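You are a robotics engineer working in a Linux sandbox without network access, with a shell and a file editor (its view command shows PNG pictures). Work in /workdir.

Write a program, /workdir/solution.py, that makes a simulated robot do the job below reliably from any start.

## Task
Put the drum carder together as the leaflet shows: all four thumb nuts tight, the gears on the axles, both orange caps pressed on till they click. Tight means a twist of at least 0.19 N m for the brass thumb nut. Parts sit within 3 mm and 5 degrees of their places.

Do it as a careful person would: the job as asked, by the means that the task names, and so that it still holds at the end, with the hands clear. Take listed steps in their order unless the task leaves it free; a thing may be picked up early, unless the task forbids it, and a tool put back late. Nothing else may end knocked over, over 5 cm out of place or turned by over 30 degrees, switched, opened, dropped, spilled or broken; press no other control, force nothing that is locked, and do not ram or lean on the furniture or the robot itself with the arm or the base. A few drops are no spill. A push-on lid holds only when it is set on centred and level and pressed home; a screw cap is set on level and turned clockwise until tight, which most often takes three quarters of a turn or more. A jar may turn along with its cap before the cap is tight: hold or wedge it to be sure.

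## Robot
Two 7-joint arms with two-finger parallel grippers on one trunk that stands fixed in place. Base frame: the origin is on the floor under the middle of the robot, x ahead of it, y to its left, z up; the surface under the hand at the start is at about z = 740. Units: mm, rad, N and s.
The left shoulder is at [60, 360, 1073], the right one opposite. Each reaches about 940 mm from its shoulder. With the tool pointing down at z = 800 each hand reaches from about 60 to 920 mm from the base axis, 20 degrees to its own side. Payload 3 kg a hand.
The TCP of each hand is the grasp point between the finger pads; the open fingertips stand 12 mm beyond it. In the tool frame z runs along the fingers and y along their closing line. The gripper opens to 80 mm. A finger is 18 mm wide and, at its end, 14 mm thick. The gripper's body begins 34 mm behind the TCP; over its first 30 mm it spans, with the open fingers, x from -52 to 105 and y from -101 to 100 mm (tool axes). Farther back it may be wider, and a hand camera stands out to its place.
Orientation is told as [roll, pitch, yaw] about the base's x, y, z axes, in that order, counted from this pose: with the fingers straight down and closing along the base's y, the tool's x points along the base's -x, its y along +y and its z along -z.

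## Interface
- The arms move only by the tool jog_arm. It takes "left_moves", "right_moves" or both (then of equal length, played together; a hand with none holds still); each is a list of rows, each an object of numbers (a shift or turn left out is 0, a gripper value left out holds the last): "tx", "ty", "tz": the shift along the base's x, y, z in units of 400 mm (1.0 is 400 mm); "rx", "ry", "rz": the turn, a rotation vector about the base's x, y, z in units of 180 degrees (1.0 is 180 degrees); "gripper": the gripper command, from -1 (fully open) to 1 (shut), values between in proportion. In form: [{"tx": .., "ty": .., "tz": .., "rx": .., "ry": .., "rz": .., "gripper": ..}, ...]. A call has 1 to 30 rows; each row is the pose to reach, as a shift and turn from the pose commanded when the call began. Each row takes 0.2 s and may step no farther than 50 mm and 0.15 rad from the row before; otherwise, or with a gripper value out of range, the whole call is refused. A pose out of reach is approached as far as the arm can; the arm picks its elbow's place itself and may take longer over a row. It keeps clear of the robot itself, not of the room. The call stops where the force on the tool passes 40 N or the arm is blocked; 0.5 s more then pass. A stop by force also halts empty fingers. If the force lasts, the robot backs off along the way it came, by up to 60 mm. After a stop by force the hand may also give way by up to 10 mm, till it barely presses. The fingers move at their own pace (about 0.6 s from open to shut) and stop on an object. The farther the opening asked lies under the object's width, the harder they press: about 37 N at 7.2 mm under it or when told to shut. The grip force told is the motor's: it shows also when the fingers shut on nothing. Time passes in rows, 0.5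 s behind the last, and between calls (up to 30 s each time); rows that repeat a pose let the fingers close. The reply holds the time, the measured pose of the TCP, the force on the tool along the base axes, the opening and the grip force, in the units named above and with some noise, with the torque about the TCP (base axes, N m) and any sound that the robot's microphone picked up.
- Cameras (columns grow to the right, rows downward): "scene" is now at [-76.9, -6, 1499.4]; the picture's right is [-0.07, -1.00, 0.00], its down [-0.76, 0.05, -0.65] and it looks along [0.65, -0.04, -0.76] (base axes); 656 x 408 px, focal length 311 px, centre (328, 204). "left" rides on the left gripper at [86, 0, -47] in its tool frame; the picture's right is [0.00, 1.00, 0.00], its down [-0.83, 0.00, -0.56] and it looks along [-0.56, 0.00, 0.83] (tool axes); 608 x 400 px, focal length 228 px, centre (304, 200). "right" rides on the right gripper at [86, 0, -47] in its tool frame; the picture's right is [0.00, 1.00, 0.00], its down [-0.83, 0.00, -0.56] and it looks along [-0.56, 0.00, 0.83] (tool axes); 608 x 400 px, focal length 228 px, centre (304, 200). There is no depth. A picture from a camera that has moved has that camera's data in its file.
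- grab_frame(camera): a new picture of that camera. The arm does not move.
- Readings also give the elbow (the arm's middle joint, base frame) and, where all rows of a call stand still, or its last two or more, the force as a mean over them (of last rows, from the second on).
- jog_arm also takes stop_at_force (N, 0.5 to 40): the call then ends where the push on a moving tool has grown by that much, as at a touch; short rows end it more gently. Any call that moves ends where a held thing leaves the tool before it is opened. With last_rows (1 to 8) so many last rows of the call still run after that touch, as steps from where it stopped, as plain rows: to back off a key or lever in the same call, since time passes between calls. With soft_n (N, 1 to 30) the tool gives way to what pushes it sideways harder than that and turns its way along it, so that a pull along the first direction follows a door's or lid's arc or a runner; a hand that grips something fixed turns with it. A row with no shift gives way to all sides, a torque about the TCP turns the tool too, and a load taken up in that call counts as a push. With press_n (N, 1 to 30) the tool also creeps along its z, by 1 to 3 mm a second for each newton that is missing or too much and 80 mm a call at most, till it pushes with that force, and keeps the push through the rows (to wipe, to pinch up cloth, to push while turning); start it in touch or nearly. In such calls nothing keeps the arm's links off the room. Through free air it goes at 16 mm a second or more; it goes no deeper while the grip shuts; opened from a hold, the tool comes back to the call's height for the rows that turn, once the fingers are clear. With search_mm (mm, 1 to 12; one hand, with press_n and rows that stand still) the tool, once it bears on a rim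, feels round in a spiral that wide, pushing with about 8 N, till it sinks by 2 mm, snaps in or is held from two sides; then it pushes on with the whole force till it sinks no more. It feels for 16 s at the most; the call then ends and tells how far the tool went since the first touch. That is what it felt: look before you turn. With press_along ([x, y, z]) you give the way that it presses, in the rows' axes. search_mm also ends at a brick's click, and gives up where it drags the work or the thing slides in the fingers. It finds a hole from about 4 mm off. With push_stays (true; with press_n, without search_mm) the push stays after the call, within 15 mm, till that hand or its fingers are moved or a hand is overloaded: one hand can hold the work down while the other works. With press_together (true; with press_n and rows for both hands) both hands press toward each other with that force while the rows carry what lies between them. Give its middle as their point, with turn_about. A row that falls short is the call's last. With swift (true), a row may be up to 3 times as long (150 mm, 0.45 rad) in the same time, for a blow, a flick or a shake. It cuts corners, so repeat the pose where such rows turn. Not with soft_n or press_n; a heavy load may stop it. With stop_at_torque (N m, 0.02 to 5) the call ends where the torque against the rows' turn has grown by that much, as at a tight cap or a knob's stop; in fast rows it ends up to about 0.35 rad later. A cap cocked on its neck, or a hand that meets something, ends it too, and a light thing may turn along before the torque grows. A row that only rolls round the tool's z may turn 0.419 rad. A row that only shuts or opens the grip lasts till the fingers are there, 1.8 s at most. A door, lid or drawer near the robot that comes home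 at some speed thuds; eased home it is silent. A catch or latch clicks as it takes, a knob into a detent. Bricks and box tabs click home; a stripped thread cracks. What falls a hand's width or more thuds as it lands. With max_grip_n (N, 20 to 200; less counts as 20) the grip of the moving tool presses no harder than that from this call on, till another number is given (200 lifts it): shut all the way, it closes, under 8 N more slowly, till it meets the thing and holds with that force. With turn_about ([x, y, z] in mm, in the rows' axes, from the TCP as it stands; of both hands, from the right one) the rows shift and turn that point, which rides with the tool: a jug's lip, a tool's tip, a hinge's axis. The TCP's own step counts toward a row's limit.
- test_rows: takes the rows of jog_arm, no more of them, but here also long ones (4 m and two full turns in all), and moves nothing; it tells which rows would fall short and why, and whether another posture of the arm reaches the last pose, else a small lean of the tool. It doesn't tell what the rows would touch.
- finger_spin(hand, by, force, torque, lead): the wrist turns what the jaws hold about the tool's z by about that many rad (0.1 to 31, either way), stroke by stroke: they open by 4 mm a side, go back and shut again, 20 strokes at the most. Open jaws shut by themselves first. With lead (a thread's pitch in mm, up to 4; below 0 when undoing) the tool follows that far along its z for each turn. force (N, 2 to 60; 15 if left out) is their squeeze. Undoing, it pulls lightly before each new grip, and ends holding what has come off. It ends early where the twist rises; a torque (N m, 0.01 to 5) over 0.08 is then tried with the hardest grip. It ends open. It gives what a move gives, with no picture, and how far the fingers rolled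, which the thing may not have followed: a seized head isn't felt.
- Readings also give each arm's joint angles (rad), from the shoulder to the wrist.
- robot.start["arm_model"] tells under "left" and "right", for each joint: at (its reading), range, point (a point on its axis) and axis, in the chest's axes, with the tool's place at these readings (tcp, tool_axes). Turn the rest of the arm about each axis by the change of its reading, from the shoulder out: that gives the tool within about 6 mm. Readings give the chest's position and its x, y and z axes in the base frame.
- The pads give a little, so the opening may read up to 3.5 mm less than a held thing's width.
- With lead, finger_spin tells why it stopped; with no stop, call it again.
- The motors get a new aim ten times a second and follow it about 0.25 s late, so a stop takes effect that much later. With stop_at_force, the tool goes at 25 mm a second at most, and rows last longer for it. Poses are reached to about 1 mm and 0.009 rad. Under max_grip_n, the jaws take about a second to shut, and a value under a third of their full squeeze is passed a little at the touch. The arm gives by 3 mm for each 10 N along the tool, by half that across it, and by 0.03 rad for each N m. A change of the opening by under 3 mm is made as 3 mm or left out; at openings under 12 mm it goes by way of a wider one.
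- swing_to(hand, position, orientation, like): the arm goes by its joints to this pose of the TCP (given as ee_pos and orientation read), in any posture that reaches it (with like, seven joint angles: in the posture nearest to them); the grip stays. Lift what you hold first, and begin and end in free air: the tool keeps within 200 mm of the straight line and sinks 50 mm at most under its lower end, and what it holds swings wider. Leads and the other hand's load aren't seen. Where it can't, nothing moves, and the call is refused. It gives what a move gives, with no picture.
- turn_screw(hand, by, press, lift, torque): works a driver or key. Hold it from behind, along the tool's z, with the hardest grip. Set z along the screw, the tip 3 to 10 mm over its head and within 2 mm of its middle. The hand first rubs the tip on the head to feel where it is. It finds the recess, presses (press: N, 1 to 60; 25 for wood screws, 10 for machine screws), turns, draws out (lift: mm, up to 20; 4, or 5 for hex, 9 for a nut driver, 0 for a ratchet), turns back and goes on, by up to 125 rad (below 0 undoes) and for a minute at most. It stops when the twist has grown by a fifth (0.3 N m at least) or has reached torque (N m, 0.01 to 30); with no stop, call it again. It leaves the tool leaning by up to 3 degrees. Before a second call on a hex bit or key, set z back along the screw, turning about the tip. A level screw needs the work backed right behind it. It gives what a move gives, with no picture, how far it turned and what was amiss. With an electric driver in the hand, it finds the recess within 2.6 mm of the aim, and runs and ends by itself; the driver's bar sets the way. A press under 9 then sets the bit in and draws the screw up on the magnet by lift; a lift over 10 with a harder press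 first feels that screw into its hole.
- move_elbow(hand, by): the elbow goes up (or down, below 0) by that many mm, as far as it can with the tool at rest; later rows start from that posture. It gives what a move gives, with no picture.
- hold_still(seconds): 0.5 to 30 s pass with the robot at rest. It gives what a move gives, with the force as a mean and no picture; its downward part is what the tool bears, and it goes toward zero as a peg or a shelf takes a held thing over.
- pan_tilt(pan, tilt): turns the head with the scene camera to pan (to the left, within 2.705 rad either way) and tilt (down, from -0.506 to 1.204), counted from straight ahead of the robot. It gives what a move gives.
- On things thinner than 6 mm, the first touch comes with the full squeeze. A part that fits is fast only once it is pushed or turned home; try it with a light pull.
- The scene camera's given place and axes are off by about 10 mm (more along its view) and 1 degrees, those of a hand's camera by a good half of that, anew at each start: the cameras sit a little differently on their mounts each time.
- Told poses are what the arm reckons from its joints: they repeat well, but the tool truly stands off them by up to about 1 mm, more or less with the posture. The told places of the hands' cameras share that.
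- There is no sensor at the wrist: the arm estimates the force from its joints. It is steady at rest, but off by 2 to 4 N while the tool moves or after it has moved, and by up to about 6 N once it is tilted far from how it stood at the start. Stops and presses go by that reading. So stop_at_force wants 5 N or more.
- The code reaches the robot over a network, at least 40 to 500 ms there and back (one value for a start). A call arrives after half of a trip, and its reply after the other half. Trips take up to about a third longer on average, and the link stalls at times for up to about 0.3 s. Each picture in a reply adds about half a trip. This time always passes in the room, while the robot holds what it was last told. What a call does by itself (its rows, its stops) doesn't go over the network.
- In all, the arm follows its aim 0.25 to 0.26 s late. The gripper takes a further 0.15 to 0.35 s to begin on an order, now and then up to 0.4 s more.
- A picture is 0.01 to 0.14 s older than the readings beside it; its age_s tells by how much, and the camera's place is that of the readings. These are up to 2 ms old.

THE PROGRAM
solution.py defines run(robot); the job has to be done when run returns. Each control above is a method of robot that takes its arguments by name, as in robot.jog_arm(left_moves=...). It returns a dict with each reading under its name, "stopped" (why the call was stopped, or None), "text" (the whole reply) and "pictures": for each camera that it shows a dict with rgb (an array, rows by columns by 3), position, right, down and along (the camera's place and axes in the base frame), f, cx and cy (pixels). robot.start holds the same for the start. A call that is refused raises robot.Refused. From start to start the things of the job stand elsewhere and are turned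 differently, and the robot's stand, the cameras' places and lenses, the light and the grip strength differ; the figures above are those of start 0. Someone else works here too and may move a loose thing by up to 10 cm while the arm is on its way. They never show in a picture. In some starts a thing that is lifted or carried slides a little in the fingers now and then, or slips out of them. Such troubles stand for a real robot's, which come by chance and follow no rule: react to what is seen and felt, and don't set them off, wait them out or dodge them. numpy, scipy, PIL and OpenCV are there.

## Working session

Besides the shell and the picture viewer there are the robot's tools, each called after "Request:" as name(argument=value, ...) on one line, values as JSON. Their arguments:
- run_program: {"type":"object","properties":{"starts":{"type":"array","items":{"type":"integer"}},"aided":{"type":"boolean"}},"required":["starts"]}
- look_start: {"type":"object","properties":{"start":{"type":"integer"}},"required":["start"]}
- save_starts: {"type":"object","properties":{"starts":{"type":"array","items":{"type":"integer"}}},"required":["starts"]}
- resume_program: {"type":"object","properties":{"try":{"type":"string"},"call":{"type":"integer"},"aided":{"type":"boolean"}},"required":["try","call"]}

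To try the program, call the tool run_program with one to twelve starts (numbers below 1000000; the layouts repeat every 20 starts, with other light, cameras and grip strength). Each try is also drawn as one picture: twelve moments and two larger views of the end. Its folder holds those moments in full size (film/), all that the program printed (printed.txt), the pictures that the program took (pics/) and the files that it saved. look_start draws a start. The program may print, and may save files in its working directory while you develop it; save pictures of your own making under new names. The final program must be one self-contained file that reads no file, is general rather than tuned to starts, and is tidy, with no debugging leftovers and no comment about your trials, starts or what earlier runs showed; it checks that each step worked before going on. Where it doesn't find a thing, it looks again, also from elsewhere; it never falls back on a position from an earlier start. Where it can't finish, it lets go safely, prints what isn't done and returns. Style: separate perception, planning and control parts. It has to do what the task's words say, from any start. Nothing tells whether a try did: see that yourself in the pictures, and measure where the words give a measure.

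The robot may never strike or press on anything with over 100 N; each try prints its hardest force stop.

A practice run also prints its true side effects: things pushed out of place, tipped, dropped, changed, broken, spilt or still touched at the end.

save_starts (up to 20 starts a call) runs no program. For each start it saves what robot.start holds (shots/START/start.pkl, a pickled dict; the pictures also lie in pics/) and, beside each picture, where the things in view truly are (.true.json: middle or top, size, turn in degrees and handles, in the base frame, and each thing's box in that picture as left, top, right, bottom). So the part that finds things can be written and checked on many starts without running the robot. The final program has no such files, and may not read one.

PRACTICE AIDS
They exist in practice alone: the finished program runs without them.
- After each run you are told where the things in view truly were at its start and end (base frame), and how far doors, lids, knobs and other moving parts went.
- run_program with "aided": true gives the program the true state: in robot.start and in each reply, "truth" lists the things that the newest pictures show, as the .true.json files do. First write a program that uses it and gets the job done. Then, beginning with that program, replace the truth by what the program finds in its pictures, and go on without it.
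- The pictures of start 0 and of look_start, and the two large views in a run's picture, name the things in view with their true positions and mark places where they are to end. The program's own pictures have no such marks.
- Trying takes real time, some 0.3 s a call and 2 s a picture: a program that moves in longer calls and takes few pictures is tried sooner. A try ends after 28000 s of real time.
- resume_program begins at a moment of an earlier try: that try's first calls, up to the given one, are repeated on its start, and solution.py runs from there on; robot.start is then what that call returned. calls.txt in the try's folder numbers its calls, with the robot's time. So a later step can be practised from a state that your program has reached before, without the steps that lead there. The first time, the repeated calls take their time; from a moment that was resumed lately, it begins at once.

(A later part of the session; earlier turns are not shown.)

```bash
cd /workdir && cat dev/src/e_finding.py dev/src/e_scene.py
```

```text
# =====================================================================================
# Perception: finding a thing anywhere on the table by its colours and edges
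# =====================================================================================

# Middle and spread of log(red / green), log(green / blue) and log(brightness / the picture's median).
COLOURS = {
    "red": ((0.85, 0.14, -0.4), (0.33, 0.15, 0.8)), "green": ((-0.45, 0.29, -0.6), (0.22, 0.15, 0.7)),
    "blue": ((-0.12, -0.37, -0.5), (0.15, 0.2, 0.7)), "brass": ((0.23, 0.95, -0.2), (0.12, 0.27, 0.9)),
    "orange": ((0.52, 0.75, -0.1), (0.12, 0.27, 0.7)), "walnut": ((0.3, 0.38, -0.9), (0.13, 0.17, 0.45)),
    "wood": ((0.19, 0.32, 0.05), (0.1, 0.12, 0.5)), "black": ((0.05, 0.1, -1.2), (0.15, 0.2, 0.55)),
    "white": ((0.04, 0.13, 0.15), (0.09, 0.12, 0.5)), "steel": ((0.0, 0.04, 0.1), (0.08, 0.1, 0.7))}


def likeness(view, colour):
    """How well each pixel matches a colour, between 0 and 1."""
    def tints():
        r, g, b = cv2.split(cv2.GaussianBlur(view.rgb.astype(np.float32), (0, 0), 1.0) + 8)
        return np.log(cv2.merge([r / g, g / b, (r + g + b) / np.median(r + g + b)]))
    middle, width = np.array(COLOURS[colour], np.float32)
    return 1 / (1 + (((view.remembered("tints", tints) - middle) / width) ** 2).sum(-1) ** 2 / 5)


def edge_field(view):
    """The direction of the edges near each pixel, as the cosine and sine of its double angle."""
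    dx, dy = (cv2.Sobel(view.tones, -1, *order, scale=1 / 8) for order in ((1, 0), (0, 1)))
    field = cv2.merge([(dy * dy - dx * dx).sum(-1), -2 * (dx * dy).sum(-1)])
    field /= np.linalg.norm(field, axis=-1, keepdims=True) + 2 * EdgeSearch.FAINT ** 2
    return 2 * cv2.GaussianBlur(field, (0, 0), 1.8)


def coloured_points(shape, step):
    """Points on the shape's outer faces, with their normals and the names of their colours."""
    points, normals, names = [], [], []
    for solid in shape.solids:
        if solid.colour:
            p, n = solid.surface(step)
            outer = np.min([s.distance(p + 0.6 * n) for s in shape.solids], 0) > 0
            points, normals, names = points + [p[outer]], normals + [n[outer]], names + [solid.colour] * outer.sum()
    return np.vstack(points), np.vstack(normals), np.array(names)


def colour_match(shape, T, views, others=()):
    """How well the pictures show the shape's colours at this pose, each colour counting alike."""
    points, normals, names = coloured_points(shape, shape.radius / 8)
    points, normals = apply(T, points + 0.6 * normals), normals @ T[:3, :3].T
    matches = {}
    for view in views:
        seen = (unit(view.eye - points) * normals).sum(1) > 0.3
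        seen[seen] = view.shows(points[seen], list(others) + [(shape, T)] + [c for c in view.carried if c[0] is not shape])
        for name in set(names[seen]):
            pixels = view.project(points[seen & (names == name)])[0]
            matches.setdefault(name, []).extend(sample(view.remembered(name, lambda: likeness(view, name)), pixels))
    return float(np.mean([np.mean(m) for m in matches.values()])) if matches else 0.0


def thinned(count, most):
    return np.random.default_rng(0).permutation(count)[:most]


class Volume:
    """What the pictures say of each cell in a block of space: its colours and the edges through it."""
    CELL = 4.0
    PAIRS = np.triu_indices(3)

    def __init__(self, views, low, high, colours, known=()):
        self.low = np.array(low, float)
        axes = [np.arange(a, b + self.CELL, self.CELL, np.float32) for a, b in zip(low, high)]
        cells = np.stack(np.meshgrid(*axes, indexing="ij"), -1)
        self.size, cells = np.array(cells.shape[:3]), cells.reshape(-1, 3)
        sums, seen = np.zeros((6 + len(colours), len(cells)), np.float32), np.full(len(cells), 0.7, np.float32)
        for view in views:
            pixels, depth = view.project(cells)
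            inside = np.flatnonzero(view.contains(pixels, depth) & (depth < 520))
            columns, rows = np.round(pixels[inside]).astype(int).T
            inside = inside[~(view.own_hand | view.covered(list(known) + view.carried))[rows, columns]]
            if len(inside):
                pixels = pixels[inside]
                sums[:6, inside] += self.edge_forms(view, pixels)
                for k, name in enumerate(colours):
                    sums[6 + k, inside] += sample(view.remembered(name, lambda: likeness(view, name)), pixels)
                seen[inside] += 1
        layers = np.ascontiguousarray((sums / seen).reshape(-1, *self.size).transpose(3, 0, 1, 2))
        self.edges, self.colours = layers[:, :6], {name: layers[:, 6 + k] for k, name in enumerate(colours)}

    def edge_forms(self, view, pixels):
        """Quadratic forms that tell how well an edge along a direction in space fits the picture."""
        cosine, sine = sample(view.remembered("field", lambda: edge_field(view)), pixels).T
        x, y = ((pixels - view.centre) / view.f).astype(np.float32).T
        right, down, along = view.frame()[:3, :3].T.astype(np.float32)[..., None]
        a, b = (right - x * along) / np.sqrt(1 + x * x), (down - y * along) / np.sqrt(1 + y * y)
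        i, j = self.PAIRS
        return cosine * (a[i] * a[j] - b[i] * b[j]) + sine * (a[i] * b[j] + b[i] * a[j])

    def window(self, layers, point, margin):
        x, y, z = np.round((point - [0, 0, self.low[2]]) / self.CELL).astype(int)
        return layers[np.clip(z, 0, self.size[2] - 1), ..., margin + x:self.size[0] - margin + x,
                      margin + y:self.size[1] - margin + y]

    def matches(self, shape, rest, most):
        """The likeliest poses of a shape that lies like rest, at any place and heading: (score, pose)."""
        eyes = [apply(inverse(rest), rest[:3, 3] + [x, y, 400]) for x, y in ((0, 0), (250, 0), (-250, 0), (0, 250), (0, -250))]
        edges = np.vstack([shape.edges(eye) for eye in eyes])
        edges = edges[thinned(len(edges), 50)]
        points, normals, names = coloured_points(shape, shape.radius / 12)
        upper = np.flatnonzero(normals @ rest[2, :3] > -0.1)
        chosen = np.concatenate([upper[names[upper] == name][thinned((names[upper] == name).sum(), 30 // len(set(names)))]
                                 for name in sorted(set(names))])
        reach = np.linalg.norm(apply(rest, np.vstack([edges[:, :3], points[chosen]]))[:, :2], axis=1).max()
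        margin, (i, j) = int(reach / self.CELL) + 1, self.PAIRS
        poses = [turn(EZ, yaw) @ rest for yaw in np.degrees(spread(2 * np.pi, 1.5 * self.CELL / reach))]
        scores = np.zeros((len(poses), *(self.size[:2] - 2 * margin)), np.float32)
        for score, T in zip(scores, poses):
            for point, t in zip(apply(T, edges[:, :3]), edges[:, 3:6] @ T[:3, :3].T):
                form = (t[i] * t[j] * np.where(i == j, 1, 2) * 2 / len(edges)).astype(np.float32)
                score += np.einsum("k,kxy->xy", form, self.window(self.edges, point, margin))
            for point, name in zip(apply(T, points[chosen]), names[chosen]):
                score += self.window(self.colours[name], point, margin) / len(chosen)
        peaks = np.argwhere(scores == maximum_filter(scores, (5, 5, 5), mode="wrap"))
        peaks = peaks[np.argsort(-scores[tuple(peaks.T)])[:most]]
        return [(scores[k, x, y], moved(poses[k], np.r_[self.low[:2] + self.CELL * (margin + np.array([x, y])), 0]))
                for k, x, y in peaks]


# =====================================================================================
# Perception: what stands where
# =====================================================================================

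TABLE_Z = 740.0
WORK_AREA = np.array([[220.0, -520.0], [900.0, 560.0]])
SURE = 0.5


@dataclass(eq=False)
class Part:
    kind: Kind
    pose: np.ndarray = None     # in the base frame; None while it is lost or held
    seat: tuple = None          # its place in the carder, once it is on


def squared(T):
    """The pose with the axis that stands most nearly upright set quite upright."""
    k = np.argmax(np.abs(T[2, :3]))
    return aligned(T, np.eye(3)[k], np.sign(T[2, k]) * EZ)


def nearest_views(views, point, most=8):
    showing = [view for view in views if view.shows(point[None])[0]]
    return sorted(showing, key=lambda view: np.linalg.norm(view.eye - point))[:most]


class Scene:
    """The board, the carder as far as it is built, and the loose parts."""

    def __init__(self):
        self.board, self.base, self.assembly = None, Part(BASE), BASE.shape
        self.parts = [Part(kind) for kind in STEPS for _ in kind.seats]

    @property
    def carder(self):
        return self.base.pose

    def mount(self, part, seat):
        part.seat = seat
        self.assembly = Shape.joined([(BASE.shape, np.zeros(3))] + [
            (p.kind.shape, np.array(p.seat)) for p in self.parts if p.seat and p.kind is not BLACK_GEAR])
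        self.move_carder(self.carder)

    def move_carder(self, T):
        for part in self.parts:
            if part.seat:
                part.pose = T @ (shift(*part.seat) if part.pose is None else inverse(self.carder) @ part.pose)
        self.base.pose = T

    def fixtures(self):
        return [(BOARD, self.board), (TABLE, self.board), (LEAFLET, self.board @ LEAFLET_ON_BOARD), (RACKS, self.board)]

    def things(self, *without):
        return [(p.kind.shape, p.pose) for p in [self.base] + self.parts if p.pose is not None and p not in without]

    def screens(self, *without):
        """All that can hide a thing from a camera."""
        return self.things(*without) + self.fixtures()

    def height_over_ground(self, shape, T):
        return min(fixture.distance(apply(inverse(F) @ T, shape.points)).min() for fixture, F in self.fixtures())

    def on_even_ground(self, shape, T):
        """Whether there is no rack and no edge of the board under the shape."""
        points = apply(inverse(self.board) @ T, shape.points) * [1, 1, 0]
        over_board = BOARD.distance(points - EZ) < 0
        return over_board.all() == over_board.any() and RACKS.distance(points + EZ).min() > 0

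    def rate(self, shape, fit, views, others):
        """How far a fit can be trusted: right ones come near 1, wrong ones stay under SURE."""
        if fit.count < 25:
            return 0.0
        return fit.score * min(1.0, 0.4 + 1.2 * colour_match(shape, fit.pose, views, others))

    def settle(self, part, start, views, slack=(6, 6, 3, 12, 12, 10)):
        """The pose near start at which a loose part fits the pictures best, and its rating."""
        shape, others = part.kind.shape, self.screens(part)
        views = nearest_views(views, apply(start, shape.centre))
        fit = fit_edges(shape, start, views, self.things(part), slack, (6, 4, 2))
        level = squared(fit.pose)
        if gap(level, fit.pose)[1] < (12 if self.on_even_ground(shape, fit.pose) and part.kind.leanings else 4):
            fit = fit_edges(shape, level, views, others, (3, 3, 1, 0.1, 0.1, 5), (3, 2))
        floating = max(0.0, abs(self.height_over_ground(shape, fit.pose)) - 2)
        return fit.pose, self.rate(shape, fit, views, others) - 0.03 * min(floating, 6)

    def guesses(self, part, shape, rests, views, area, most):
        """Likely poses of a shape in an area, out of the given poses of rest."""
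        heights = np.concatenate([apply(rest, shape.points)[:, 2] for rest in rests])
        volume = Volume(views, np.r_[area[0] - shape.radius, heights.min()], np.r_[area[1] + shape.radius, heights.max()],
                        {solid.colour for solid in shape.solids} - {None}, self.things(part))
        chosen = []
        for _, T in sorted((m for rest in rests for m in volume.matches(shape, rest, most)), key=lambda m: -m[0]):
            if len(chosen) < most and not any(part.kind.alike(T, other) for other in chosen):
                chosen.append(T)
        return chosen

    def search(self, parts, views, area=WORK_AREA):
        """Looks for lost parts of one kind all over an area. Sets the poses of those that are found."""
        kind, top = parts[0].kind, self.board[2, 3]
        rests = [moved(rest, EZ * (ground - apply(rest, kind.shape.points)[:, 2].min()))
                 for rest in kind.resting_poses() for ground in (top - BOARD_THICKNESS, top)]
        rests += [pose(EZ * (top + rack[2, 3])) for rack in kind.racks[:1]]
        guesses = self.guesses(parts[0], kind.shape, rests, views, area, 6 + 6 * len(parts))
        fits = sorted((self.settle(parts[0], T, views) for T in guesses), key=lambda fit: -fit[1])
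        lost = list(parts)
        for T, rating in fits:
            centre = apply(T, kind.shape.centre)
            if lost and rating > SURE and all(shape.distance(apply(inverse(P), centre)) > 2 for shape, P in self.things()):
                lost.pop().pose = T
        return not lost

    def find_board(self, views):
        """Finds the board by way of a part in its rack, and confirms it by the board's own outline."""
        for kind in (GUARD, BASE, LARGE_DRUM, WHITE_GEAR):
            part, rack = Part(kind), kind.racks[0]
            rest = shift(z=TABLE_Z + BOARD_THICKNESS + rack[2, 3])
            for guess in self.guesses(part, kind.shape, [rest], views, WORK_AREA, 3):
                anchor = fit_edges(kind.shape, guess, views, slack=(6, 6, 6, 0.1, 0.1, 10), reaches=(6, 4, 2))
                fit = fit_edges(BOARD, anchor.pose @ inverse(rack), views, slack=(8, 8, 2, 0.02, 0.02, 2), reaches=(10, 6, 3, 2))
                if anchor.score > SURE and fit.score > SURE:
                    self.board = fit.pose
                    return True
        return False

    def take_stock(self, views):
        """Finds the parts that are still lost, in their racks or elsewhere. Returns whether all are known."""
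        kinds = {kind: [p for p in [self.base] + self.parts if p.kind is kind and p.pose is None] for kind in [BASE] + STEPS}
        racked = [(part, self.board @ rack) for kind, parts in kinds.items() for part, rack in zip(parts, kind.racks)
                  if len(parts) == len(kind.racks)]
        for part, T in racked:
            part.pose = T
        for part, T in racked:
            found, rating = self.settle(part, T, views, (3, 3, 1, 0.1, 0.1, 2))
            part.pose = found if rating > SURE else None
        lost = [[part for part in parts if part.pose is None] for parts in kinds.values()]
        return all([self.search(parts, views) for parts in lost if parts])
```

```bash
cd /workdir && cat dev/src/f_reach.py dev/src/g_planner.py dev/src/h_control.py
```

```text
# =====================================================================================
# Planning: what an arm can reach, and how it gets there
# =====================================================================================

TOOL_DOWN = np.diag([-1.0, 1.0, -1.0])


def downward(position, yaw=0.0, pitch=0.0):
    """A tool pose with the fingers down. A pitch above zero raises the camera's side."""
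    return pose(position) @ turn(EZ, yaw) @ turn(EY, pitch) @ pose(rotation=TOOL_DOWN)


def lean_and_yaw(T):
    """A tool's orientation as a turn about the upright and a lean (rotation vector) after it."""
    upright = aligned(T, EZ, -EZ)
    return twist_between(upright, T)[3:], heading(-upright[:3, 0])


def paced(start, poses, step, radians=0.14):
    """The way from start through the poses, cut into equal rows of at most step mm and so many radians."""
    poses = [start] + list(poses)
    twists = [twist_between(a, b) for a, b in zip(poses, poses[1:])]
    lengths = [max(np.linalg.norm(t[:3]) / step, np.linalg.norm(t[3:]) / radians, 1e-6) for t in twists]
    marks = np.r_[0, np.cumsum(lengths)]
    rows = []
    for mark in np.linspace(0, marks[-1], int(np.ceil(marks[-1])) + 1)[1:]:
        k = min(np.searchsorted(marks, mark) - 1, len(twists) - 1)
        rows.append(twisted(poses[k], twists[k] * (mark - marks[k]) / lengths[k]))
    return rows


class Reach:
    """An arm's posture for a tool pose, reckoned from its links with the elbow up."""
    SLACK = 32.0

    def __init__(self, model, chest):
        points, axes = apply(chest, model["point"]), np.array(model["axis"]) @ chest[:3, :3].T
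        tool = chest @ pose(model["tcp"], nearest_rotation(np.array(model["tool_axes"]).T))
        self.shoulder, elbow, wrist = points[0], points[3], points[4]
        self.upper, self.fore = np.linalg.norm(elbow - self.shoulder), np.linalg.norm(wrist - elbow)
        x, y, z = apply(inverse(tool), wrist)
        self.aside, self.behind = np.hypot(x, y), -z
        self.crook = np.radians(min(angle(axes[4], wrist - elbow), angle(-axes[4], wrist - elbow)))
        self.sense = np.sign(axes[6] @ tool[:3, 2])
        self.roll_zero = model["at"][6] + self.sense * np.arctan2(y, x)
        self.roll_range = np.array(model["range"][6])
        self.longest = self.upper + self.fore - self.SLACK

    def posture(self, poses):
        """The span from shoulder to wrist, the wrist's bend and the last joint's angle."""
        poses = np.asarray(poses)
        axis = poses[..., :3, 2]
        heel = poses[..., :3, 3] - self.behind * axis
        forearm = unit(heel - self.shoulder)
        for _ in range(4):
            inward = -unit(forearm - axis * (forearm * axis).sum(-1, keepdims=True))
            line = heel + self.aside * inward - self.shoulder
            span, along = np.linalg.norm(line, axis=-1), unit(line)
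            above = unit(EZ - along * along[..., 2:])
            slope = self.crook + np.arccos(np.clip(
                (span ** 2 + self.fore ** 2 - self.upper ** 2) / (2 * span * self.fore), -1, 1))
            forearm = along * np.cos(slope)[..., None] - above * np.sin(slope)[..., None]
        roll = self.roll_zero - self.sense * np.arctan2(
            (inward * poses[..., :3, 1]).sum(-1), (inward * poses[..., :3, 0]).sum(-1))
        middle = self.roll_range.mean()
        bend = np.arccos(np.clip((forearm * axis).sum(-1), -1, 1))
        return span, bend, middle + np.radians(wrap(np.degrees(roll - middle)))

    def strain(self, poses):
        """Zero for easy poses, growing toward the arm's limits, and infinite beyond them."""
        span, bend, roll = self.posture(poses)
        spare = np.ptp(self.roll_range) / 2 - np.abs(roll - self.roll_range.mean())
        room = np.stack([(self.longest - span) / 50, (span - 250) / 60, (bend - 0.25) / 0.35,
                         (2.6 - bend) / 0.6, (spare - 0.15) / 0.5])
        return np.where(room.min(0) < 0, np.inf, (np.clip(1 - room, 0, 1) ** 2).sum(0))

    def drawn_in(self, T):
        """The pose, moved level toward the shoulder as far as the arm needs."""
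        inward = unit((self.shoulder - T[:3, 3]) * [1, 1, 0])
        for _ in range(40):
            if self.posture(T)[0] < self.longest - 3:
                break
            T = moved(T, 4 * inward)
        return T

    def sweep(self, start, end):
        """Poses along the straight way, turning in the sense that the last joint allows."""
        (lean0, yaw0), (lean1, yaw1) = lean_and_yaw(start), lean_and_yaw(end)
        bearings = [heading(T[:3, 3] - self.shoulder) for T in (start, end)]
        rolled = np.degrees(self.posture(end)[2] - self.posture(start)[2])
        expected = wrap(bearings[1] - bearings[0]) - self.sense * rolled
        turned = expected + wrap(yaw1 - yaw0 - expected)
        count = int(max(1, gap(start, end)[0] / 30, abs(turned) / 12, np.linalg.norm(lean1 - lean0) / 0.2) + 0.99)
        return [twisted(downward(start[:3, 3] + t * (end[:3, 3] - start[:3, 3]), yaw0 + t * turned),
                        np.r_[0, 0, 0, lean0 + t * (lean1 - lean0)])
                for t in np.arange(1, count + 1) / count]


# =====================================================================================
# Planning: which hand takes which part, how it holds it, and which way it goes
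# =====================================================================================

STEEPEST_LEAN = 62.0
LET_GO_GAP = 4.0
BACKSTOP_OPENING, BACKSTOP_Y = 56.0, 50.5


def backed(T, distance):
    """The tool drawn back along its own axis."""
    return T @ shift(z=-distance)


def raised(T, height):
    return moved(T, EZ * height)


class Obstacles:
    """What a hand and its load have to keep clear of."""
    FAR = 30.0

    def __init__(self, scene, *without):
        *slabs, racks = scene.fixtures()
        self.cloud = np.vstack([apply(T, shape.points) for shape, T in scene.things(*without) + [racks]])
        self.slabs = [(shape, inverse(T)) for shape, T in slabs]

    def room_from_things(self, shape, T):
        local = apply(inverse(T), self.cloud)
        near = local[((local > shape.low - self.FAR) & (local < shape.high + self.FAR)).all(1)]
        return min(self.FAR, shape.distance(near).min()) if len(near) else self.FAR

    def room(self, shape, T):
        return min([self.room_from_things(shape, T)]
                   + [slab.distance(apply(back @ T, shape.points)).min() for slab, back in self.slabs])

    def room_for_hand(self, poses, width, load=None, enough=-np.inf):
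        """The least room along the poses. The palm, being far from the TCP, counts 2 mm thicker."""
        least = self.FAR
        for T in poses:
            least = min(least, self.room(finger_shape(round(width)), T), self.room(PALM, T) - 2,
                        self.room(load[0], T @ load[1]) if load else least)
            if least < enough:
                break
        return least


def hands_clash(A, B):
    """Whether two tools stand nearer to each other than the robot lets them."""
    wrists = np.linalg.norm(backed(A, 210)[:3, 3] - backed(B, 210)[:3, 3])
    return wrists < 215 or min(PALM.distance(apply(inverse(P) @ Q, PALM.points)).min() for P, Q in ((A, B), (B, A))) < 0


def route(reach, start, end, obstacles, width, load=None):
    """Legs from start to end (up, across and down), as low as is safe, or None."""
    near = gap(start, end)[0] < 110 and gap(start, end)[1] < 25
    lowest = min(start[2, 3], end[2, 3])
    for height, detour in sorted(itertools.product(range(0, 330, 30), (0, 90, 180)), key=sum):
        a, b = (T if T[2, 3] >= lowest + height else reach.drawn_in(raised(T, lowest + height - T[2, 3])) for T in (start, end))
        across = reach.sweep(a, b)
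        if detour:
            bulge = np.sin(np.pi * np.arange(1, len(across) + 1) / len(across))
            across = [moved(T, detour * k * unit((reach.shoulder - T[:3, 3]) * [1, 0, 0])) for T, k in zip(across, bulge)]
        across = [reach.drawn_in(T) for T in across[:-1]] + [b]
        margin = 7 if near else 16
        if (np.isfinite(reach.strain(across[:-1] + [end])).all()
                and obstacles.room_for_hand([a] + paced(a, across, 20, 0.1), width, load, margin) >= margin
                and obstacles.room_for_hand(paced(b, [end], 15), width, load, 1) >= 1):
            return [[a], across, [end]]
    return None


def outlooks(reach, T, obstacles, width, load=None, heights=(35, 75, 120)):
    """Up to three poses about T, with the same orientation, that are safe to look from."""
    toward_camera, aside = (unit(T[:3, k] * [1, 1, 0]) for k in (0, 1))
    found = []
    for offsets in ([45 * aside, 30 * aside - 35 * toward_camera], [-45 * aside, -30 * aside - 35 * toward_camera],
                    [35 * toward_camera, -40 * toward_camera]):
        for height, offset in itertools.product(heights, offsets):
            place = reach.drawn_in(moved(T, offset + height * EZ))
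            if np.isfinite(reach.strain(place)) and obstacles.room_for_hand([place], width, load) >= 12:
                found.append(place)
                break
    return found


@dataclass(eq=False)
class Hold:
    """The tool's pose in a part's frame."""
    tool: np.ndarray
    width: float
    cost: float


@functools.lru_cache(None)
def holds_of(kind):
    holds = []
    for point, closing, width, drawback in kind.pinches:
        square = np.cross(closing, EY if abs(closing[1]) < 0.5 else EX)
        for degrees, depth in itertools.product(range(0, 360, 10), (3, 6, 8.5)):
            z = apply(turn(closing, degrees), unit(square))
            tools = [pose(np.array(point) - depth * z, np.column_stack([np.cross(y, z), y, z])) for y in (closing, -closing)]
            if finger_shape(round(width + 1)).distance(apply(inverse(tools[0]), kind.shape.points)).min() > 0:
                holds += [Hold(tool, width, drawback + (depth - 3) / 15) for tool in tools]
    return holds


@dataclass(eq=False)
class Goal:
    """Where a part is to be put: a seat in the carder, or a spot on the board."""
    frame: np.ndarray           # the carder's or the board's pose
    place: np.ndarray           # the part's pose in that frame
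    way: np.ndarray = None
    entry: float = 0.0
    seat: tuple = None
    cost: float = 0.0

    def pose(self, out=0.0):
        """The part's pose in the base frame while it is still so far out."""
        return self.frame @ moved(self.place, out * np.array(self.way))


@dataclass(eq=False)
class Pick:
    part: Part
    pose: np.ndarray
    opening: float


@dataclass(eq=False)
class Put:
    goal: Goal
    short: float                # how far before the goal the fingers have to let go
    backstop: float = None      # where along the carder the other hand stands behind it


@dataclass(eq=False)
class Plan:
    side: str
    hold: Hold
    pick: Pick
    put: Put


def backstop_pose(carder, x, distance=0.0):
    return carder @ downward((x, BACKSTOP_Y + distance, 76), -90)


def crowding(room):
    return 1.5 * (max(0.0, 4.5 - room) / 3.5) ** 2 if room >= 0.9 else np.inf


def cheapest(estimates, examine):
    """The best of some options, given lower bounds of their costs and a dear way to tell the rest."""
    best, found = np.inf, None
    for k in np.argsort(estimates):
        if estimates[k] >= best:
            break
        extra, result = examine(k)
        if estimates[k] + extra < best:
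            best, found = estimates[k] + extra, result
    return best, found


class Planner:
    def __init__(self, scene, reaches):
        self.scene, self.reaches = scene, reaches

    def seat_goals(self, kind, seats):
        return [Goal(self.scene.carder, T, kind.way, kind.entry - kind.thread, seat, min(2.0, (gap(np.eye(4), way_round)[1] / 60) ** 2))
                for seat in seats for way_round in [np.eye(4), *kind.turns]
                for T in kind.spun(pose(np.array(seat) + kind.thread * np.array(kind.way)) @ way_round)]

    def effort(self, side, tools, way, clear):
        """What it costs an arm to stand at each of the poses and to move that far from them."""
        lean = np.degrees(np.arccos(np.clip(-tools[..., 2, 2], -1, 1)))
        cost, upright = np.full(lean.shape, np.inf), lean < STEEPEST_LEAN
        out = tools.copy()
        out[..., :3, 3] += way * clear
        cost[upright] = (lean[upright] / 45) ** 2 + sum(self.reaches[side].strain(T[upright]) for T in (tools, out)) / 2
        return cost

    def examine_pick(self, part, part_pose, hold):
        tool, around = part_pose @ hold.tool, self.obstacles()
        options = []
        for finger_gap, drawback in ((8, 0.0), (4.5, 0.5)):
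            opening = hold.width + 2 * finger_gap
            room = around.room_for_hand([backed(tool, d) for d in (0, 10, 25, 50)], opening, enough=0.9)
            options.append((drawback + crowding(room), opening))
            if room > 4.5:
                break
        cost, opening = min(options)
        if np.isfinite(cost) and self.obstacles(part).room_for_hand([raised(tool, d) for d in (12, 30, 60)], hold.width) < 0.9:
            cost = np.inf
        return cost, Pick(part, part_pose, opening)

    def examine_put(self, side, part, goal, hold):
        kind, around = part.kind, self.obstacles(part)
        if goal.seat is None and around.room_from_things(kind.shape, goal.pose()) < 12:
            return np.inf, None
        for short in np.arange(0, kind.early + 0.1 if goal.seat else 1, 2.0):
            tool = goal.pose(short) @ hold.tool
            room = around.room_for_hand([backed(tool, d) for d in (0, 10, 25, 50)], hold.width + 2 * LET_GO_GAP, enough=0.9)
            if room >= (0.9 if short + 2 > kind.early or goal.seat is None else 2.0):
                break
        else:
            return np.inf, None
        outs = np.linspace(short, goal.entry + 10, 6)
        cost = short / 15 + crowding(min(room, around.room_for_hand([goal.pose(d) @ hold.tool for d in outs], hold.width, enough=0.9)))
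        if goal.way != FRONT or not np.isfinite(cost):
            return cost, Put(goal, short)
        for x in sorted((-10, -3, 4, 10), key=lambda x: abs(x - goal.seat[0])):
            behind = backstop_pose(self.scene.carder, x)
            if (np.isfinite(self.reaches[other(side)].strain([behind, raised(behind, 50)])).all()
                    and not any(hands_clash(behind, goal.pose(d) @ hold.tool) for d in (short - 6, goal.entry))):
                return cost, Put(goal, short, x)
        return cost + 20, Put(goal, short)

    def transfer(self, parts, goals, handicap=lambda side, tool: 0.0):
        """The cheapest plan that takes one of the parts to one of the goals, or None."""
        self.obstacles = functools.lru_cache(None)(functools.partial(Obstacles, self.scene))
        holds = holds_of(parts[0].kind)
        tools = np.array([hold.tool for hold in holds])[:, None]
        sources = [(part, T) for part in parts for T in part.kind.spun(part.pose)]
        ways = np.array([goal.frame[:3, :3] @ goal.way * (goal.entry + 10) for goal in goals])
        options = []
        for side in self.reaches:
            picks = self.effort(side, np.array([T for _, T in sources]) @ tools, EZ, 60)
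            puts = self.effort(side, np.array([goal.pose() for goal in goals]) @ tools, ways, 1) + [goal.cost for goal in goals]
            options += [(side, *option) for option in zip(holds, picks, puts)]

        def examine(k):
            side, hold, picks, puts = options[k]

            def examine_source(i):
                cost, pick = self.examine_pick(*sources[i], hold)
                return cost + handicap(side, sources[i][1] @ hold.tool), pick

            pick_cost, pick = cheapest(picks, examine_source)
            if pick is None:
                return np.inf, None
            put_cost, put = cheapest(puts, lambda i: self.examine_put(side, pick.part, goals[i], hold))
            return pick_cost - picks.min() + put_cost - puts.min(), Plan(side, hold, pick, put)

        return cheapest([hold.cost + picks.min() + puts.min() for _, hold, picks, puts in options], examine)[1]


def other(side):
    return "right" if side == "left" else "left"


# =====================================================================================
# Control: one arm with its gripper and camera
# =====================================================================================

class Link:
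    """The robot and its latest readings."""

    def __init__(self, robot):
        self.robot, self.state = robot, robot.start

    def act(self, control, **arguments):
        self.state = getattr(self.robot, control)(**arguments)
        return self.state["stopped"]


def as_rows(origin, poses, width=None):
    rows = []
    for T in poses:
        twist = twist_between(origin, T) / np.r_[400, 400, 400, np.pi, np.pi, np.pi]
        rows.append(dict(zip(("tx", "ty", "tz", "rx", "ry", "rz"), map(float, twist))))
        if width is not None:
            rows[-1]["gripper"] = float(np.clip(1 - width / 40, -1, 1))
    return rows


class Arm:
    ROWS_PER_CALL = 22

    def __init__(self, link, side):
        self.link, self.side, self.camera = link, side, Camera()
        chest = pose(link.state["chest position"], nearest_rotation(np.array(link.state["chest axes"]).T))
        self.reach = Reach(link.state["arm_model"][side], chest)
        self.aim = self.tool

    def reading(self, name):
        return self.link.state[f"{self.side}_{name}"]

    @property
    def tool(self):
        return pose(self.reading("ee_pos"), Rotation.from_euler("xyz", self.reading("orientation")).as_matrix() @ TOOL_DOWN)

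    @property
    def width(self):
        return self.reading("width")

    def move(self, *poses, step=45.0, rest=1, width=None, **options):
        """Go through the poses. Returns why the arm stopped on the way, or None."""
        rows = paced(self.aim, poses, step)
        while rows:
            part, rows = rows[:self.ROWS_PER_CALL], rows[self.ROWS_PER_CALL:]
            moves = as_rows(self.aim, part + part[-1:] * (0 if rows else rest), width)
            stopped = self.link.act("jog_arm", **{f"{self.side}_moves": moves}, **options)
            astray = stopped or "press_n" in options or gap(part[-1], self.tool)[0] > 8
            self.aim = self.tool if astray else part[-1]
            if stopped:
                return stopped
        return None

    def look(self):
        picture = self.link.robot.grab_frame(camera=self.side)["pictures"][self.side]
        return View(picture, self.camera, self.tool, self.width)
```

```bash
cd /workdir && cat dev/tools.py && cat dev/mk2.sh dev/last.sh && cat /tmp/t.py; cat dev/exp_ctl.py
```

```text
import glob,json,pickle,os,sys
SRC=sorted(glob.glob('/workdir/dev/src/*.py'))
exec(compile(''.join(open(f).read() for f in SRC),'all','exec'),globals())
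np.set_printoptions(precision=2,suppress=True,linewidth=170)
CAM0=pose((86,0,-47),nearest_rotation(np.array([[0,1,0],[-.8271,0,-.562],[-.562,0,.8271]]).T))
def old_views(run,herun='runs/005_start0'):
    he=pickle.load(open(herun+'/he.pkl','rb')); cams={}
    for c in ('left','right'): cams[c]=Camera(); cams[c].error=he[c,6]
    V={}
    for f in sorted(glob.glob(run+'/pics/*.png')):
        n,c=os.path.basename(f)[:-4].split('_')
        if c=='scene' or n=='000': continue
        d=json.load(open(f[:-4]+'.json')); d['rgb']=cv2.imread(f)[:,:,::-1].copy()
        v=View(d,cams[c]); v.tool=v.told@inverse(CAM0); v.name=f'{n}{c[0]}'; V[int(n)]=v
    return V
def overlay(v,items,sc=3,pad=14,others=(),crop=True,size=None,flip=True):
    pts=[]
    for shape,T in items:
        rows=shape.edges(apply(inverse(T),v.eye)); P=apply(T,rows[:,:3]); k=v.shows(P+0.6*rows[:,6:9]@T[:3,:3].T,list(others)+[i for i in items if i[1] is not T]); pts.append(v.project(P[k])[0])
    a=np.vstack(pts) if pts else np.zeros((0,2))
    lo,hi=(np.maximum(a.min(0)-pad,0).astype(int),np.minimum(a.max(0)+pad,v.size).astype(int)) if crop and len(a) else (np.zeros(2,int),v.size)
    im=v.rgb[lo[1]:hi[1],lo[0]:hi[0]]
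    if size: sc=min(size[0]/im.shape[1],size[1]/im.shape[0])
    im=cv2.resize(im,None,fx=sc,fy=sc,interpolation=cv2.INTER_CUBIC); im=(255*(im/255.)**0.8).astype(np.uint8)
    for k,p in enumerate(pts):
        for q in (p-lo+.5)*sc-.5: cv2.circle(im,tuple(np.round(q*8).astype(int)),int(8*min(1.2,0.4*sc)),[(0,255,255),(255,0,255),(255,255,0),(0,255,0)][k%4],-1,cv2.LINE_AA,3)
    if flip: im=im[::-1,::-1].copy()
    cv2.putText(im,str(getattr(v,'name','')),(3,12),0,.45,(255,255,0),1)
    return im
def sheet(ims,cols,out='/workdir/pics/a.png'):
    h=max(i.shape[0] for i in ims); w=max(i.shape[1] for i in ims); rows=(len(ims)+cols-1)//cols
    S=np.zeros((rows*h,cols*w,3),np.uint8)
    for k,i in enumerate(ims): S[k//cols*h:k//cols*h+i.shape[0],k%cols*w:k%cols*w+i.shape[1]]=i
    cv2.imwrite(out,S[:,:,::-1])
def show(T):
    return f"{np.round(T[:3,3],2)} zyx {np.round(Rotation.from_matrix(T[:3,:3]).as_euler('ZYX',degrees=True),2)}"
def fit_dims(make,D,items,others=()):
    """items: list of (T, views). Gauss-Newton over poses and dimensions."""
    D=dict(D); keys=list(D); Ts=[T for T,_ in items]
    for it,reach in enumerate((4,3,2,2,2,2)):
        sh=make(D); J=[];r=[];w=[]
        for n,(_,views) in enumerate(items):
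            T=Ts[n]=fit_edges(sh,Ts[n],views,others,reaches=(reach,)).pose
            for v in views:
                s=EdgeSearch(v,sh,T,others,reach)
                if not len(s.local): continue
                away,wt,ch=s.misfit(T,max(.7,reach*.35)); eye=apply(inverse(T),v.eye); Jd=np.zeros((len(away),len(keys)))
                from scipy.spatial import cKDTree
                for k,key in enumerate(keys):
                    e=make({**D,key:D[key]+0.01}).edges(eye)[:,:3]; d,i=cKDTree(e).query(s.local); dl=np.where((d<0.03)[:,None],e[i]-s.local,0)/0.01
                    Jd[:,k]=((dl@T[:3,:3].T)*ch[:,:3]).sum(1)
                Jp=np.zeros((len(away),6*len(items))); Jp[:,6*n:6*n+6]=ch
                J.append(np.hstack([Jd,Jp])); r.append(away); w.append(wt)
        J=np.vstack(J);r=np.concatenate(r);w=np.concatenate(w)
        H=(J*w[:,None]).T@J+np.diag(np.r_[np.ones(len(keys))*.5,np.tile([.01,.01,.01,100,100,100],len(items))]); x=np.linalg.solve(H,(J*w[:,None]).T@r)
        for k,key in enumerate(keys): D[key]+=x[k]
        Ts=[twisted(T,x[len(keys)+6*n:][:6]) for n,T in enumerate(Ts)]
    sd=np.sqrt(np.diag(np.linalg.inv(H)))
    print('  '.join(f'{k}={D[k]:.2f}({sd[i]:.2f})' for i,k in enumerate(keys)),'score %.2f'%(w.mean()/.8))
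    return D,Ts
K0=pose((640,-160,0))@turn(EZ,-108)
def exp_views(run):
    V=[]
    for f in sorted(glob.glob(run+'/v*.pkl')):
        d=pickle.load(open(f,'rb')); c=Camera(); c.error=d['err']; v=View(d['p'],c,d['tool'],d['width']); v.name=f"{len(V)}{d['hand'][0]}"; V.append(v)
    return V
def survey(s,cal=True):
    run=glob.glob(f'/workdir/runs/022_start{s}')[0]; cams={c:Camera() for c in ('left','right')}; V=[]
    for f in sorted(glob.glob(run+'/pics/*.png')):
        n,c=os.path.basename(f)[:-4].split('_')
        if c=='scene' or n=='000': continue
        d=json.load(open(f[:-4]+'.json')); d['rgb']=cv2.imread(f)[:,:,::-1].copy()
        v=View(d,cams[c]); v.tool=v.told@inverse(CAM0); v.name=f'{s}:{len(V)}{c[0]}'; v.side=c; V.append(v)
    if cal:
        p=run+'/he2.pkl'
        if not os.path.exists(p):
            for c in cams: calibrate(cams[c],[v for v in V if v.side==c])
            pickle.dump({c:cams[c].error for c in cams},open(p,'wb'))
        for c,e in pickle.load(open(p,'rb')).items(): cams[c].error=e
    return V
import re
def truths(s):
    blk=open('/workdir/truths.txt').read().split('== ')[1+s%20].splitlines()[1:]; out=[]
    for l in blk:
        m=re.match(r'\s*(.*?) \[(.*?)\] \[(.*?)\] (\S+) (\S+)',l)
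        if m: out.append((m[1],np.array(eval(m[2])),float(m[4]),float(m[5])))
    return out
def kit(s):
    w=[p for n,p,_,_ in truths(s) if 'white' in n][0]; return shift(*np.round((w-[440,-131,799])/50)*50)@K0
STARTS=[102,104,105,106,108,109,110,113,116,117]
def tw(A,B):
    t=twist_between(A,B); return np.r_[t[:3],np.degrees(t[3:])]
def kk(u,v,z,yaw=0): return shift(u,v,z)@turn(EZ,yaw)
SH=dict(base=base_shape(),wall0=wall_shape(),wall1=wall_shape(),rail0=rail_shape(),rail1=rail_shape(),guard=cross_bar_shape('red',Box((7,28),(-25,25),(-5,0),'red')),brush=cross_bar_shape('wood',Box((-14,-7),(-23,23),(-4,3),'black')),
  large=drum_shape(40.1,'red'),small=drum_shape(14.1,'blue'),white=gear_shape(44.8,'white'),black=gear_shape(23.6,'black',crank_solids()),cap0=cap_shape(),cap1=cap_shape())
PK=dict(base=kk(-17.3,0,767.5),wall0=kk(-303.4,-8,781,90),wall1=kk(-257.4,-8,781,90),rail0=kk(-212.3,-8,761,90),rail1=kk(-172.2,-8,761,90),guard=kk(-222,-199,759),brush=kk(-154.2,-199,759),
  large=kk(194.7,36,797),small=kk(224.3,-148.2,777),white=kk(34.3,-198.5,799.3),black=kk(134.1,-198.8,799.2),cap0=kk(-250.8,-124.8,755.3),cap1=kk(-200.9,-125,755.3))
def reaches_of(s):
    st=pickle.load(open(f'/workdir/shots/{s%20}/start.pkl','rb')); chest=pose(st["chest position"], nearest_rotation(np.array(st["chest axes"]).T))
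    return {c:Reach(st['arm_model'][c],chest) for c in ('left','right')}
def true_scene(s):
    sc=Scene(); K=kit(s); sc.board=K@shift(-36.5,-.5,747); sc.base.pose=sc.board@BASE.racks[0]
    for kind in STEPS:
        ps=[p for p in sc.parts if p.kind is kind]
        for p,r in zip(ps,kind.racks): p.pose=sc.board@r
        if not kind.racks:
            for p,(n,c,y,t) in zip(ps,[t for t in truths(s) if kind.name in t[0]]):
                if kind is CHUTE and t>30: R=turn(EZ,y)@turn(EY,t)
                else: R=turn(K[:3,0],t)@turn(EZ,y)
                p.pose=shift(*c)@R@shift(*-kind.shape.centre)
    return sc
def tdesc(T,F):
    l,y=lean_and_yaw(inverse(F)@T); return f"{np.round((inverse(F)@T)[:3,3]).astype(int)} y{y:.0f} l{np.degrees(l[:2]).round().astype(int)}"
cat /workdir/dev/src/*.py - > /workdir/solution.py
cut -c1-${W:-210} $(ls -d /workdir/runs/*/ | tail -1)printed.txt
exec(open('dev/tools.py').read())
import time
for s in map(int,sys.argv[1:]):
    sc=true_scene(s); pl=Planner(sc,reaches_of(s)); print('start',s,sc.board[:2,3])
    for kind in STEPS:
        for _ in kind.seats:
            t=time.time(); parts=[p for p in sc.parts if p.kind is kind and not p.seat]; seats=[x for x in kind.seats if x not in [p.seat for p in sc.parts if p.kind is kind]]
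            P=pl.transfer(parts,pl.seat_goals(kind,seats))
            if P is None: print(' ',kind.name,'NONE',round(time.time()-t,1)); part,seat=parts[0],seats[0]
            else:
                part,seat=P.pick.part,P.put.goal.seat
                print(f'  {kind.name:12s}',P.side[0],'pick',tdesc(P.pick.pose@P.hold.tool,sc.board),'o%.0f'%P.pick.opening,'| put',tdesc(P.put.goal.pose()@P.hold.tool,sc.carder),'short',P.put.short,'bs',P.put.backstop,'gc %.1f'%P.put.goal.cost,round(time.time()-t,1))
            part.pose=sc.carder@shift(*seat); sc.mount(part,seat)

import pickle, os, time
np.set_printoptions(precision=2,suppress=True,linewidth=170)
TOOL_DOWN = np.diag([-1.0, 1.0, -1.0])
CAM0=pose((86,0,-47),nearest_rotation(np.array([[0,1,0],[-.8271,0,-.562],[-.562,0,.8271]]).T))
K0=pose((640,-160,0))@turn(EZ,-108)
def show(T): return f"{np.round(T[:3,3],2)} zyx {np.round(Rotation.from_matrix(T[:3,:3]).as_euler('ZYX',degrees=True),2)}"
def tw(A,B):
    t=twist_between(A,B); return np.r_[t[:3],np.degrees(t[3:])]
def down(p,yaw,pitch=0): return pose(p)@turn(EZ,yaw)@turn(EY,pitch)@pose(rotation=TOOL_DOWN)
class Rig:
    def __init__(s,robot):
        s.r=robot; s.last=robot.start; s.cmd={h:s.tool(h) for h in ('left','right')}; s.cams={h:Camera() for h in s.cmd}; s.views=[]; s.held={}
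        s.cams['right'].error=np.array([1.7184,1.1249,5.3036,-.0033,.0100,.0001]); s.cams['left'].error=np.array([2.1546,.2045,-6.7932,-.0102,-.0026,.0041])
    def tool(s,h): return pose(s.last[h+'_ee_pos'],Rotation.from_euler('xyz',s.last[h+'_orientation']).as_matrix()@TOOL_DOWN)
    def force(s,h): return np.array(s.last[h+'_force'])
    def rows(s,h,path,step,rstep):
        out=[];cur=s.cmd[h]
        for T in path:
            t=twist_between(cur,T); n=int(max(1,np.ceil(np.linalg.norm(t[:3])/step),np.ceil(np.linalg.norm(t[3:])/rstep)))
            out+=[twisted(cur,t*(i+1)/n) for i in range(n)]; cur=T
        return out
    def go(s,h,*path,step=40,rstep=.14,width=None,say=False,rest=1,**kw):
        P=s.rows(h,path,step,rstep); P+=[P[-1]]*rest
        for i in range(0,len(P),30):
            rows=[]
            for T in P[i:i+30]:
                t=twist_between(s.cmd[h],T); row=dict(zip(('tx','ty','tz','rx','ry','rz'),map(float,np.r_[t[:3]/400,t[3:]/np.pi])))
                if width is not None: row['gripper']=1-width/40
                rows.append(row)
            s.last=s.r.jog_arm(**{h+'_moves':rows},**kw); s.cmd[h]=T
            if s.last['stopped'] or 'press_n' in kw or 'soft_n' in kw or gap(T,s.tool(h))[0]>8: s.cmd[h]=s.tool(h)
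            if s.last['stopped']: break
        if say: s.tell(h,path[-1])
        return s.last['stopped']
    def tell(s,h,T=None):
        r=s.last; print(f"t={r['time']} {h} err",tw(T,s.tool(h)) if T is not None else show(s.tool(h)),'F',r[h+'_force'],'M',r[h+'_torque'],'w',r[h+'_width'],r[h+'_grasp_force'],r['stopped'] or '',{k:v for k,v in r.items() if not any(x in k for x in ('_ee_pos','orientation','_force','_torque','_width','joint','elbow','chest','head','text','time','pictures','stopped','truth','mean force'))})
    def settle(s,h,T,n=3,say=True):
        for _ in range(n):
            e=twist_between(s.tool(h),T)
            if say: print('   settle',tw(T,s.tool(h)))
            if np.linalg.norm(e[:3])<.2 and np.linalg.norm(e[3:])<.002: break
            s.go(h,twisted(s.cmd[h],e))
        if say: print('   settled',tw(T,s.tool(h)))
    def grip(s,h,w,**kw):
        s.go(h,s.cmd[h],width=w,**kw); s.tell(h)
    def look(s,h):
        p=s.r.grab_frame(camera=h)['pictures'][h]; v=View(p,s.cams[h],s.tool(h),s.last[h+'_width']); v.name=f'{len(s.views)}{h[0]}'; s.views.append(v); v.carried=[(SH[s.held[h][0]],v.tool@s.held[h][1])] if s.held.get(h) else []
        pickle.dump(dict(p=p,tool=v.tool,width=v.width,err=v.camera.error,hand=h),open(f'v{len(s.views)-1:03d}.pkl','wb'))
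        return v

def kk(u,v,z,yaw=0): return K0@shift(u,v,z)@turn(EZ,yaw)
FLAT=(5,5,.25,.1,.1,3)
wall=wall_shape
SH=dict(base=base_shape(),wall0=wall_shape(),wall1=wall_shape(),rail0=rail_shape(),rail1=rail_shape(),guard=guard_shape(),brush=brush_shape(),chute=chute_shape(),
  large=drum_shape(40.1,'red'),small=drum_shape(14.1,'blue'),white=gear_shape(44.8,'white'),black=gear_shape(23.6,'black',crank=True),cap0=cap_shape(dict(r=8.3,h=8)),cap1=cap_shape(dict(r=8.3,h=8)),
  nut0=nut_shape(),nut1=nut_shape(),nut2=nut_shape(),nut3=nut_shape())
P0=dict(base=kk(-17.8,-0.2,766.5),wall0=kk(-303.4,-8,781,90),wall1=kk(-257.4,-8,781,90),rail0=kk(-212.3,-8,761,90),rail1=kk(-172.2,-8,761,90),guard=kk(-222,-199,759),brush=kk(-154.2,-199,759),
  chute=kk(-298,-198.4,747),large=kk(194.7,36,796.5),small=kk(224.3,-148.2,777),white=kk(34.3,-198.5,799.3),black=kk(134.1,-198.8,799.2),cap0=kk(-250.8,-124.8,755.7),cap1=kk(-200.9,-125,755.7),
  nut0=shift(494,-218,754),nut1=shift(419,170,747),nut2=shift(422,87,748),nut3=shift(396,17,748))
def top(x,y,z,yaw=0,pitch=0): return down((x,y,z),yaw,pitch)
PARK=dict(left=down((420,450,1050),0),right=down((420,-450,1050),0))
SHOULDER=dict(left=np.array([60,360,1073.]),right=np.array([60,-360,1073.]))
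def stretch(h,T):
    q=apply(inverse(T),SHOULDER[h]); return np.hypot(np.hypot(q[0],q[1])-88,q[2]+210.4)
def pull(h,T):
    while stretch(h,T)>680: T=moved(T,unit((SHOULDER[h]-T[:3,3])*[1,1,0])*3)
    return T
class Job(Rig):
    def __init__(s,robot):
        Rig.__init__(s,robot); s.P=dict(P0); s.seat={}
        f='/workdir/dev/state_%.1f.pkl'%s.last['time']
        if s.last['time']>0: s.__dict__.update(pickle.load(open(f,'rb')))
    def save(s,tag):
        pickle.dump({k:getattr(s,k) for k in ('cmd','P','seat','held')},open('/workdir/dev/state_%.1f.pkl'%s.last['time'],'wb')); print('== saved',tag,'at',s.last['time'])
    def others(s,*ex): return [(SH[k],s.P[k]) for k in s.P if k not in ex and k not in [v[0] for v in s.held.values() if v]]
    def setbase(s,B):
        s.P['base']=B
        for k,S in s.seat.items(): s.P[k]=B@S
    def clear(s,T,w,*ex):
        hs=hand_shape(w); back=inverse(T); out=[]
        for k in s.P:
            if k not in ex: out.append((round(float(hs.distance(apply(back@s.P[k],SH[k].points)).min()),1),k))
        out.append((round(float(apply(T,hs.points)[:,2].min()-747),1),'board'))
        return sorted(out)[:3]
    def high(s,h,T,z=960,**kw):
        c=s.cmd[h]; z=max(z,T[2,3]); path=[]
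        if c[2,3]<z: path.append(pull(h,moved(c,[0,0,z-c[2,3]])))
        a=heading(-c[:3,0]); b=heading(-T[:3,0]); lo=-215 if h=='left' else -120
        a=(a-lo)%360+lo; b=(b-lo)%360+lo
        U=pull(h,moved(T,[0,0,z-T[2,3]]))
        if abs(a-b)>150:
            A=path[-1] if path else c; path.append(down((A[:3,3]+U[:3,3])/2,(a+b)/2))
        s.go(h,*path,U,T,**kw)
        if gap(s.tool(h),T)[0]>5: print('short once'); s.go(h,T,**kw)
        if gap(s.tool(h),T)[0]>5: print('SHORT',s.last[h+'_joint angles'],s.last['text'][-600:]); raise SystemExit
    def refit(s,h,k,poses,slack=FLAT):
        V=[]
        for T in poses: s.go(h,pull(h,T)); V.append(s.look(h))
        f=fit_edges(SH[k],s.P[k],V,s.others(k),slack=slack,axes=s.P[k][:3,:3]); print('  fit',k,tw(s.P[k],f.pose),round(f.score,2),f.count,f.spread)
        s.P[k]=f.pose
        if k=='base': s.setbase(f.pose)
        elif k in s.seat: s.seat[k]=inverse(s.P['base'])@f.pose; print('  seat',k,show(s.seat[k]))
    def inhand(s,h,slack=(2,.05,2,.05,2,.05)):
        k,H=s.held[h]; v=s.look(h); f=fit_edges(SH[k],v.tool@H,[v],slack=slack,axes=v.tool[:3,:3]); N=inverse(v.tool)@f.pose
        print('  inhand',k,tw(H,N),round(f.score,2),f.count,f.spread); return N
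    def pick(s,h,k,G,w,slack=FLAT,lift=150,hs=(2,.05,2,.05,2,.05),side=0):
        T=s.P[k]@G@shift(0,side,0); print('PICK',k,h,s.clear(T,w,k),round(stretch(h,T)))
        s.high(h,moved(T,[0,0,80]),width=w)
        s.refit(h,k,[moved(T,[-45,0,80]),moved(T,[-10,45 if h=='left' else -45,80]),moved(T,[0,0,45])],slack)
        T=s.P[k]@G@shift(0,side,0); s.go(h,moved(T,[0,0,15]),step=15); s.go(h,T,step=5,stop_at_force=10); print('  at',tw(T,s.tool(h))); s.grip(h,0)
        H=inverse(s.tool(h))@s.P[k]; t=twist_between(inverse(G),H); N=twisted(inverse(G),t*[1,0,1,0,1,0]); print('  grasp err',tw(inverse(G),H)); assert s.last[h+'_width']>5
        s.held[h]=(k,N); s.go(h,moved(T,[0,0,30]),step=8); s.go(h,moved(T,[0,0,lift])); s.tell(h)
        s.inhand(h,hs)
    def where(s,h): return inverse(s.P['base'])@s.tool(h)@s.held[h][1]
    def arrive(s,h,at,z0,z1):
        """at(z): tool pose; walks in while cancelling lateral error"""
        s.go(h,at(z0),step=15)
        for z in np.linspace(z0,z1,3)[1:]:
            T=at(z); W=T@s.held[h][1]
            now=s.tool(h); N=pose(W[:3,3],now[:3,:3]@s.held[h][1][:3,:3])@inverse(s.held[h][1])
            s.go(h,pose(N[:3,3],s.cmd[h][:3,:3]),step=2,rest=0)
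        print('  arrived',show(s.where(h)))
    def rep(s,h,tag): print('  ',tag,show(s.where(h)),s.force(h),s.last[h+'_torque'],round(s.last['time'],1),str(s.last['stopped'])[20:110])
    def put(s,h,k,S,entry,w,way=EZ,short=0,hover=115,look='base',force=6,press=10,lookat=None):
        H=s.held[h][1]; at=lambda z: s.P['base']@moved(S,way*z)@inverse(H)
        print('PUT',k,s.clear(at(short),w,k),s.clear(at(hover),w,k),round(stretch(h,at(0))))
        T=at(hover); s.high(h,T)
        s.refit(h,look,[moved(T,[-45,0,25]),moved(T,[-10,45 if h=='left' else -45,25]),T],slack=FLAT if look=='base' else (2,2,1,1,.01,1))
        if look!='base': S=pose((s.seat[look]@shift(0,S[1,3],0))[:3,3],S[:3,:3])
        s.inhand(h); s.arrive(h,at,entry+8,entry+2)
        depth=lambda:(s.where(h)[:3,3]-S[:3,3])@way
        for n in range(4):
            st=s.go(h,moved(s.cmd[h],s.P['base'][:3,:3]@way*((short or -3)-depth())),step=3,stop_at_force=force); s.rep(h,'descend')
            if depth()<short+3.5: break
            s.go(h,s.cmd[h],rest=2,press_n=press,search_mm=3,press_along=list(-s.P['base'][:3,:3]@way)); s.rep(h,'search')
            if depth()<short+3.5: break
        else: raise SystemExit
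        return S
    def let(s,h,k,S,w,back=None):
        s.grip(h,w); s.held[h]=None; s.seat[k]=S; s.setbase(s.P['base'])
        c=s.cmd[h]; s.go(h,moved(c,[0,0,30] if back is None else back),step=10); s.go(h,moved(s.cmd[h],[0,0,30]))
        T=moved(s.cmd[h],[0,0,max(0,900-s.cmd[h][2,3])]); s.refit(h,k,[T,moved(T,[-45,0,20])],slack=(1,1,1,1,1,1)); s.seat[k]=S; s.setbase(s.P['base']); s.save(k)
    def park(s,h): s.high(h,PARK[h],z=1000,width=80)
```

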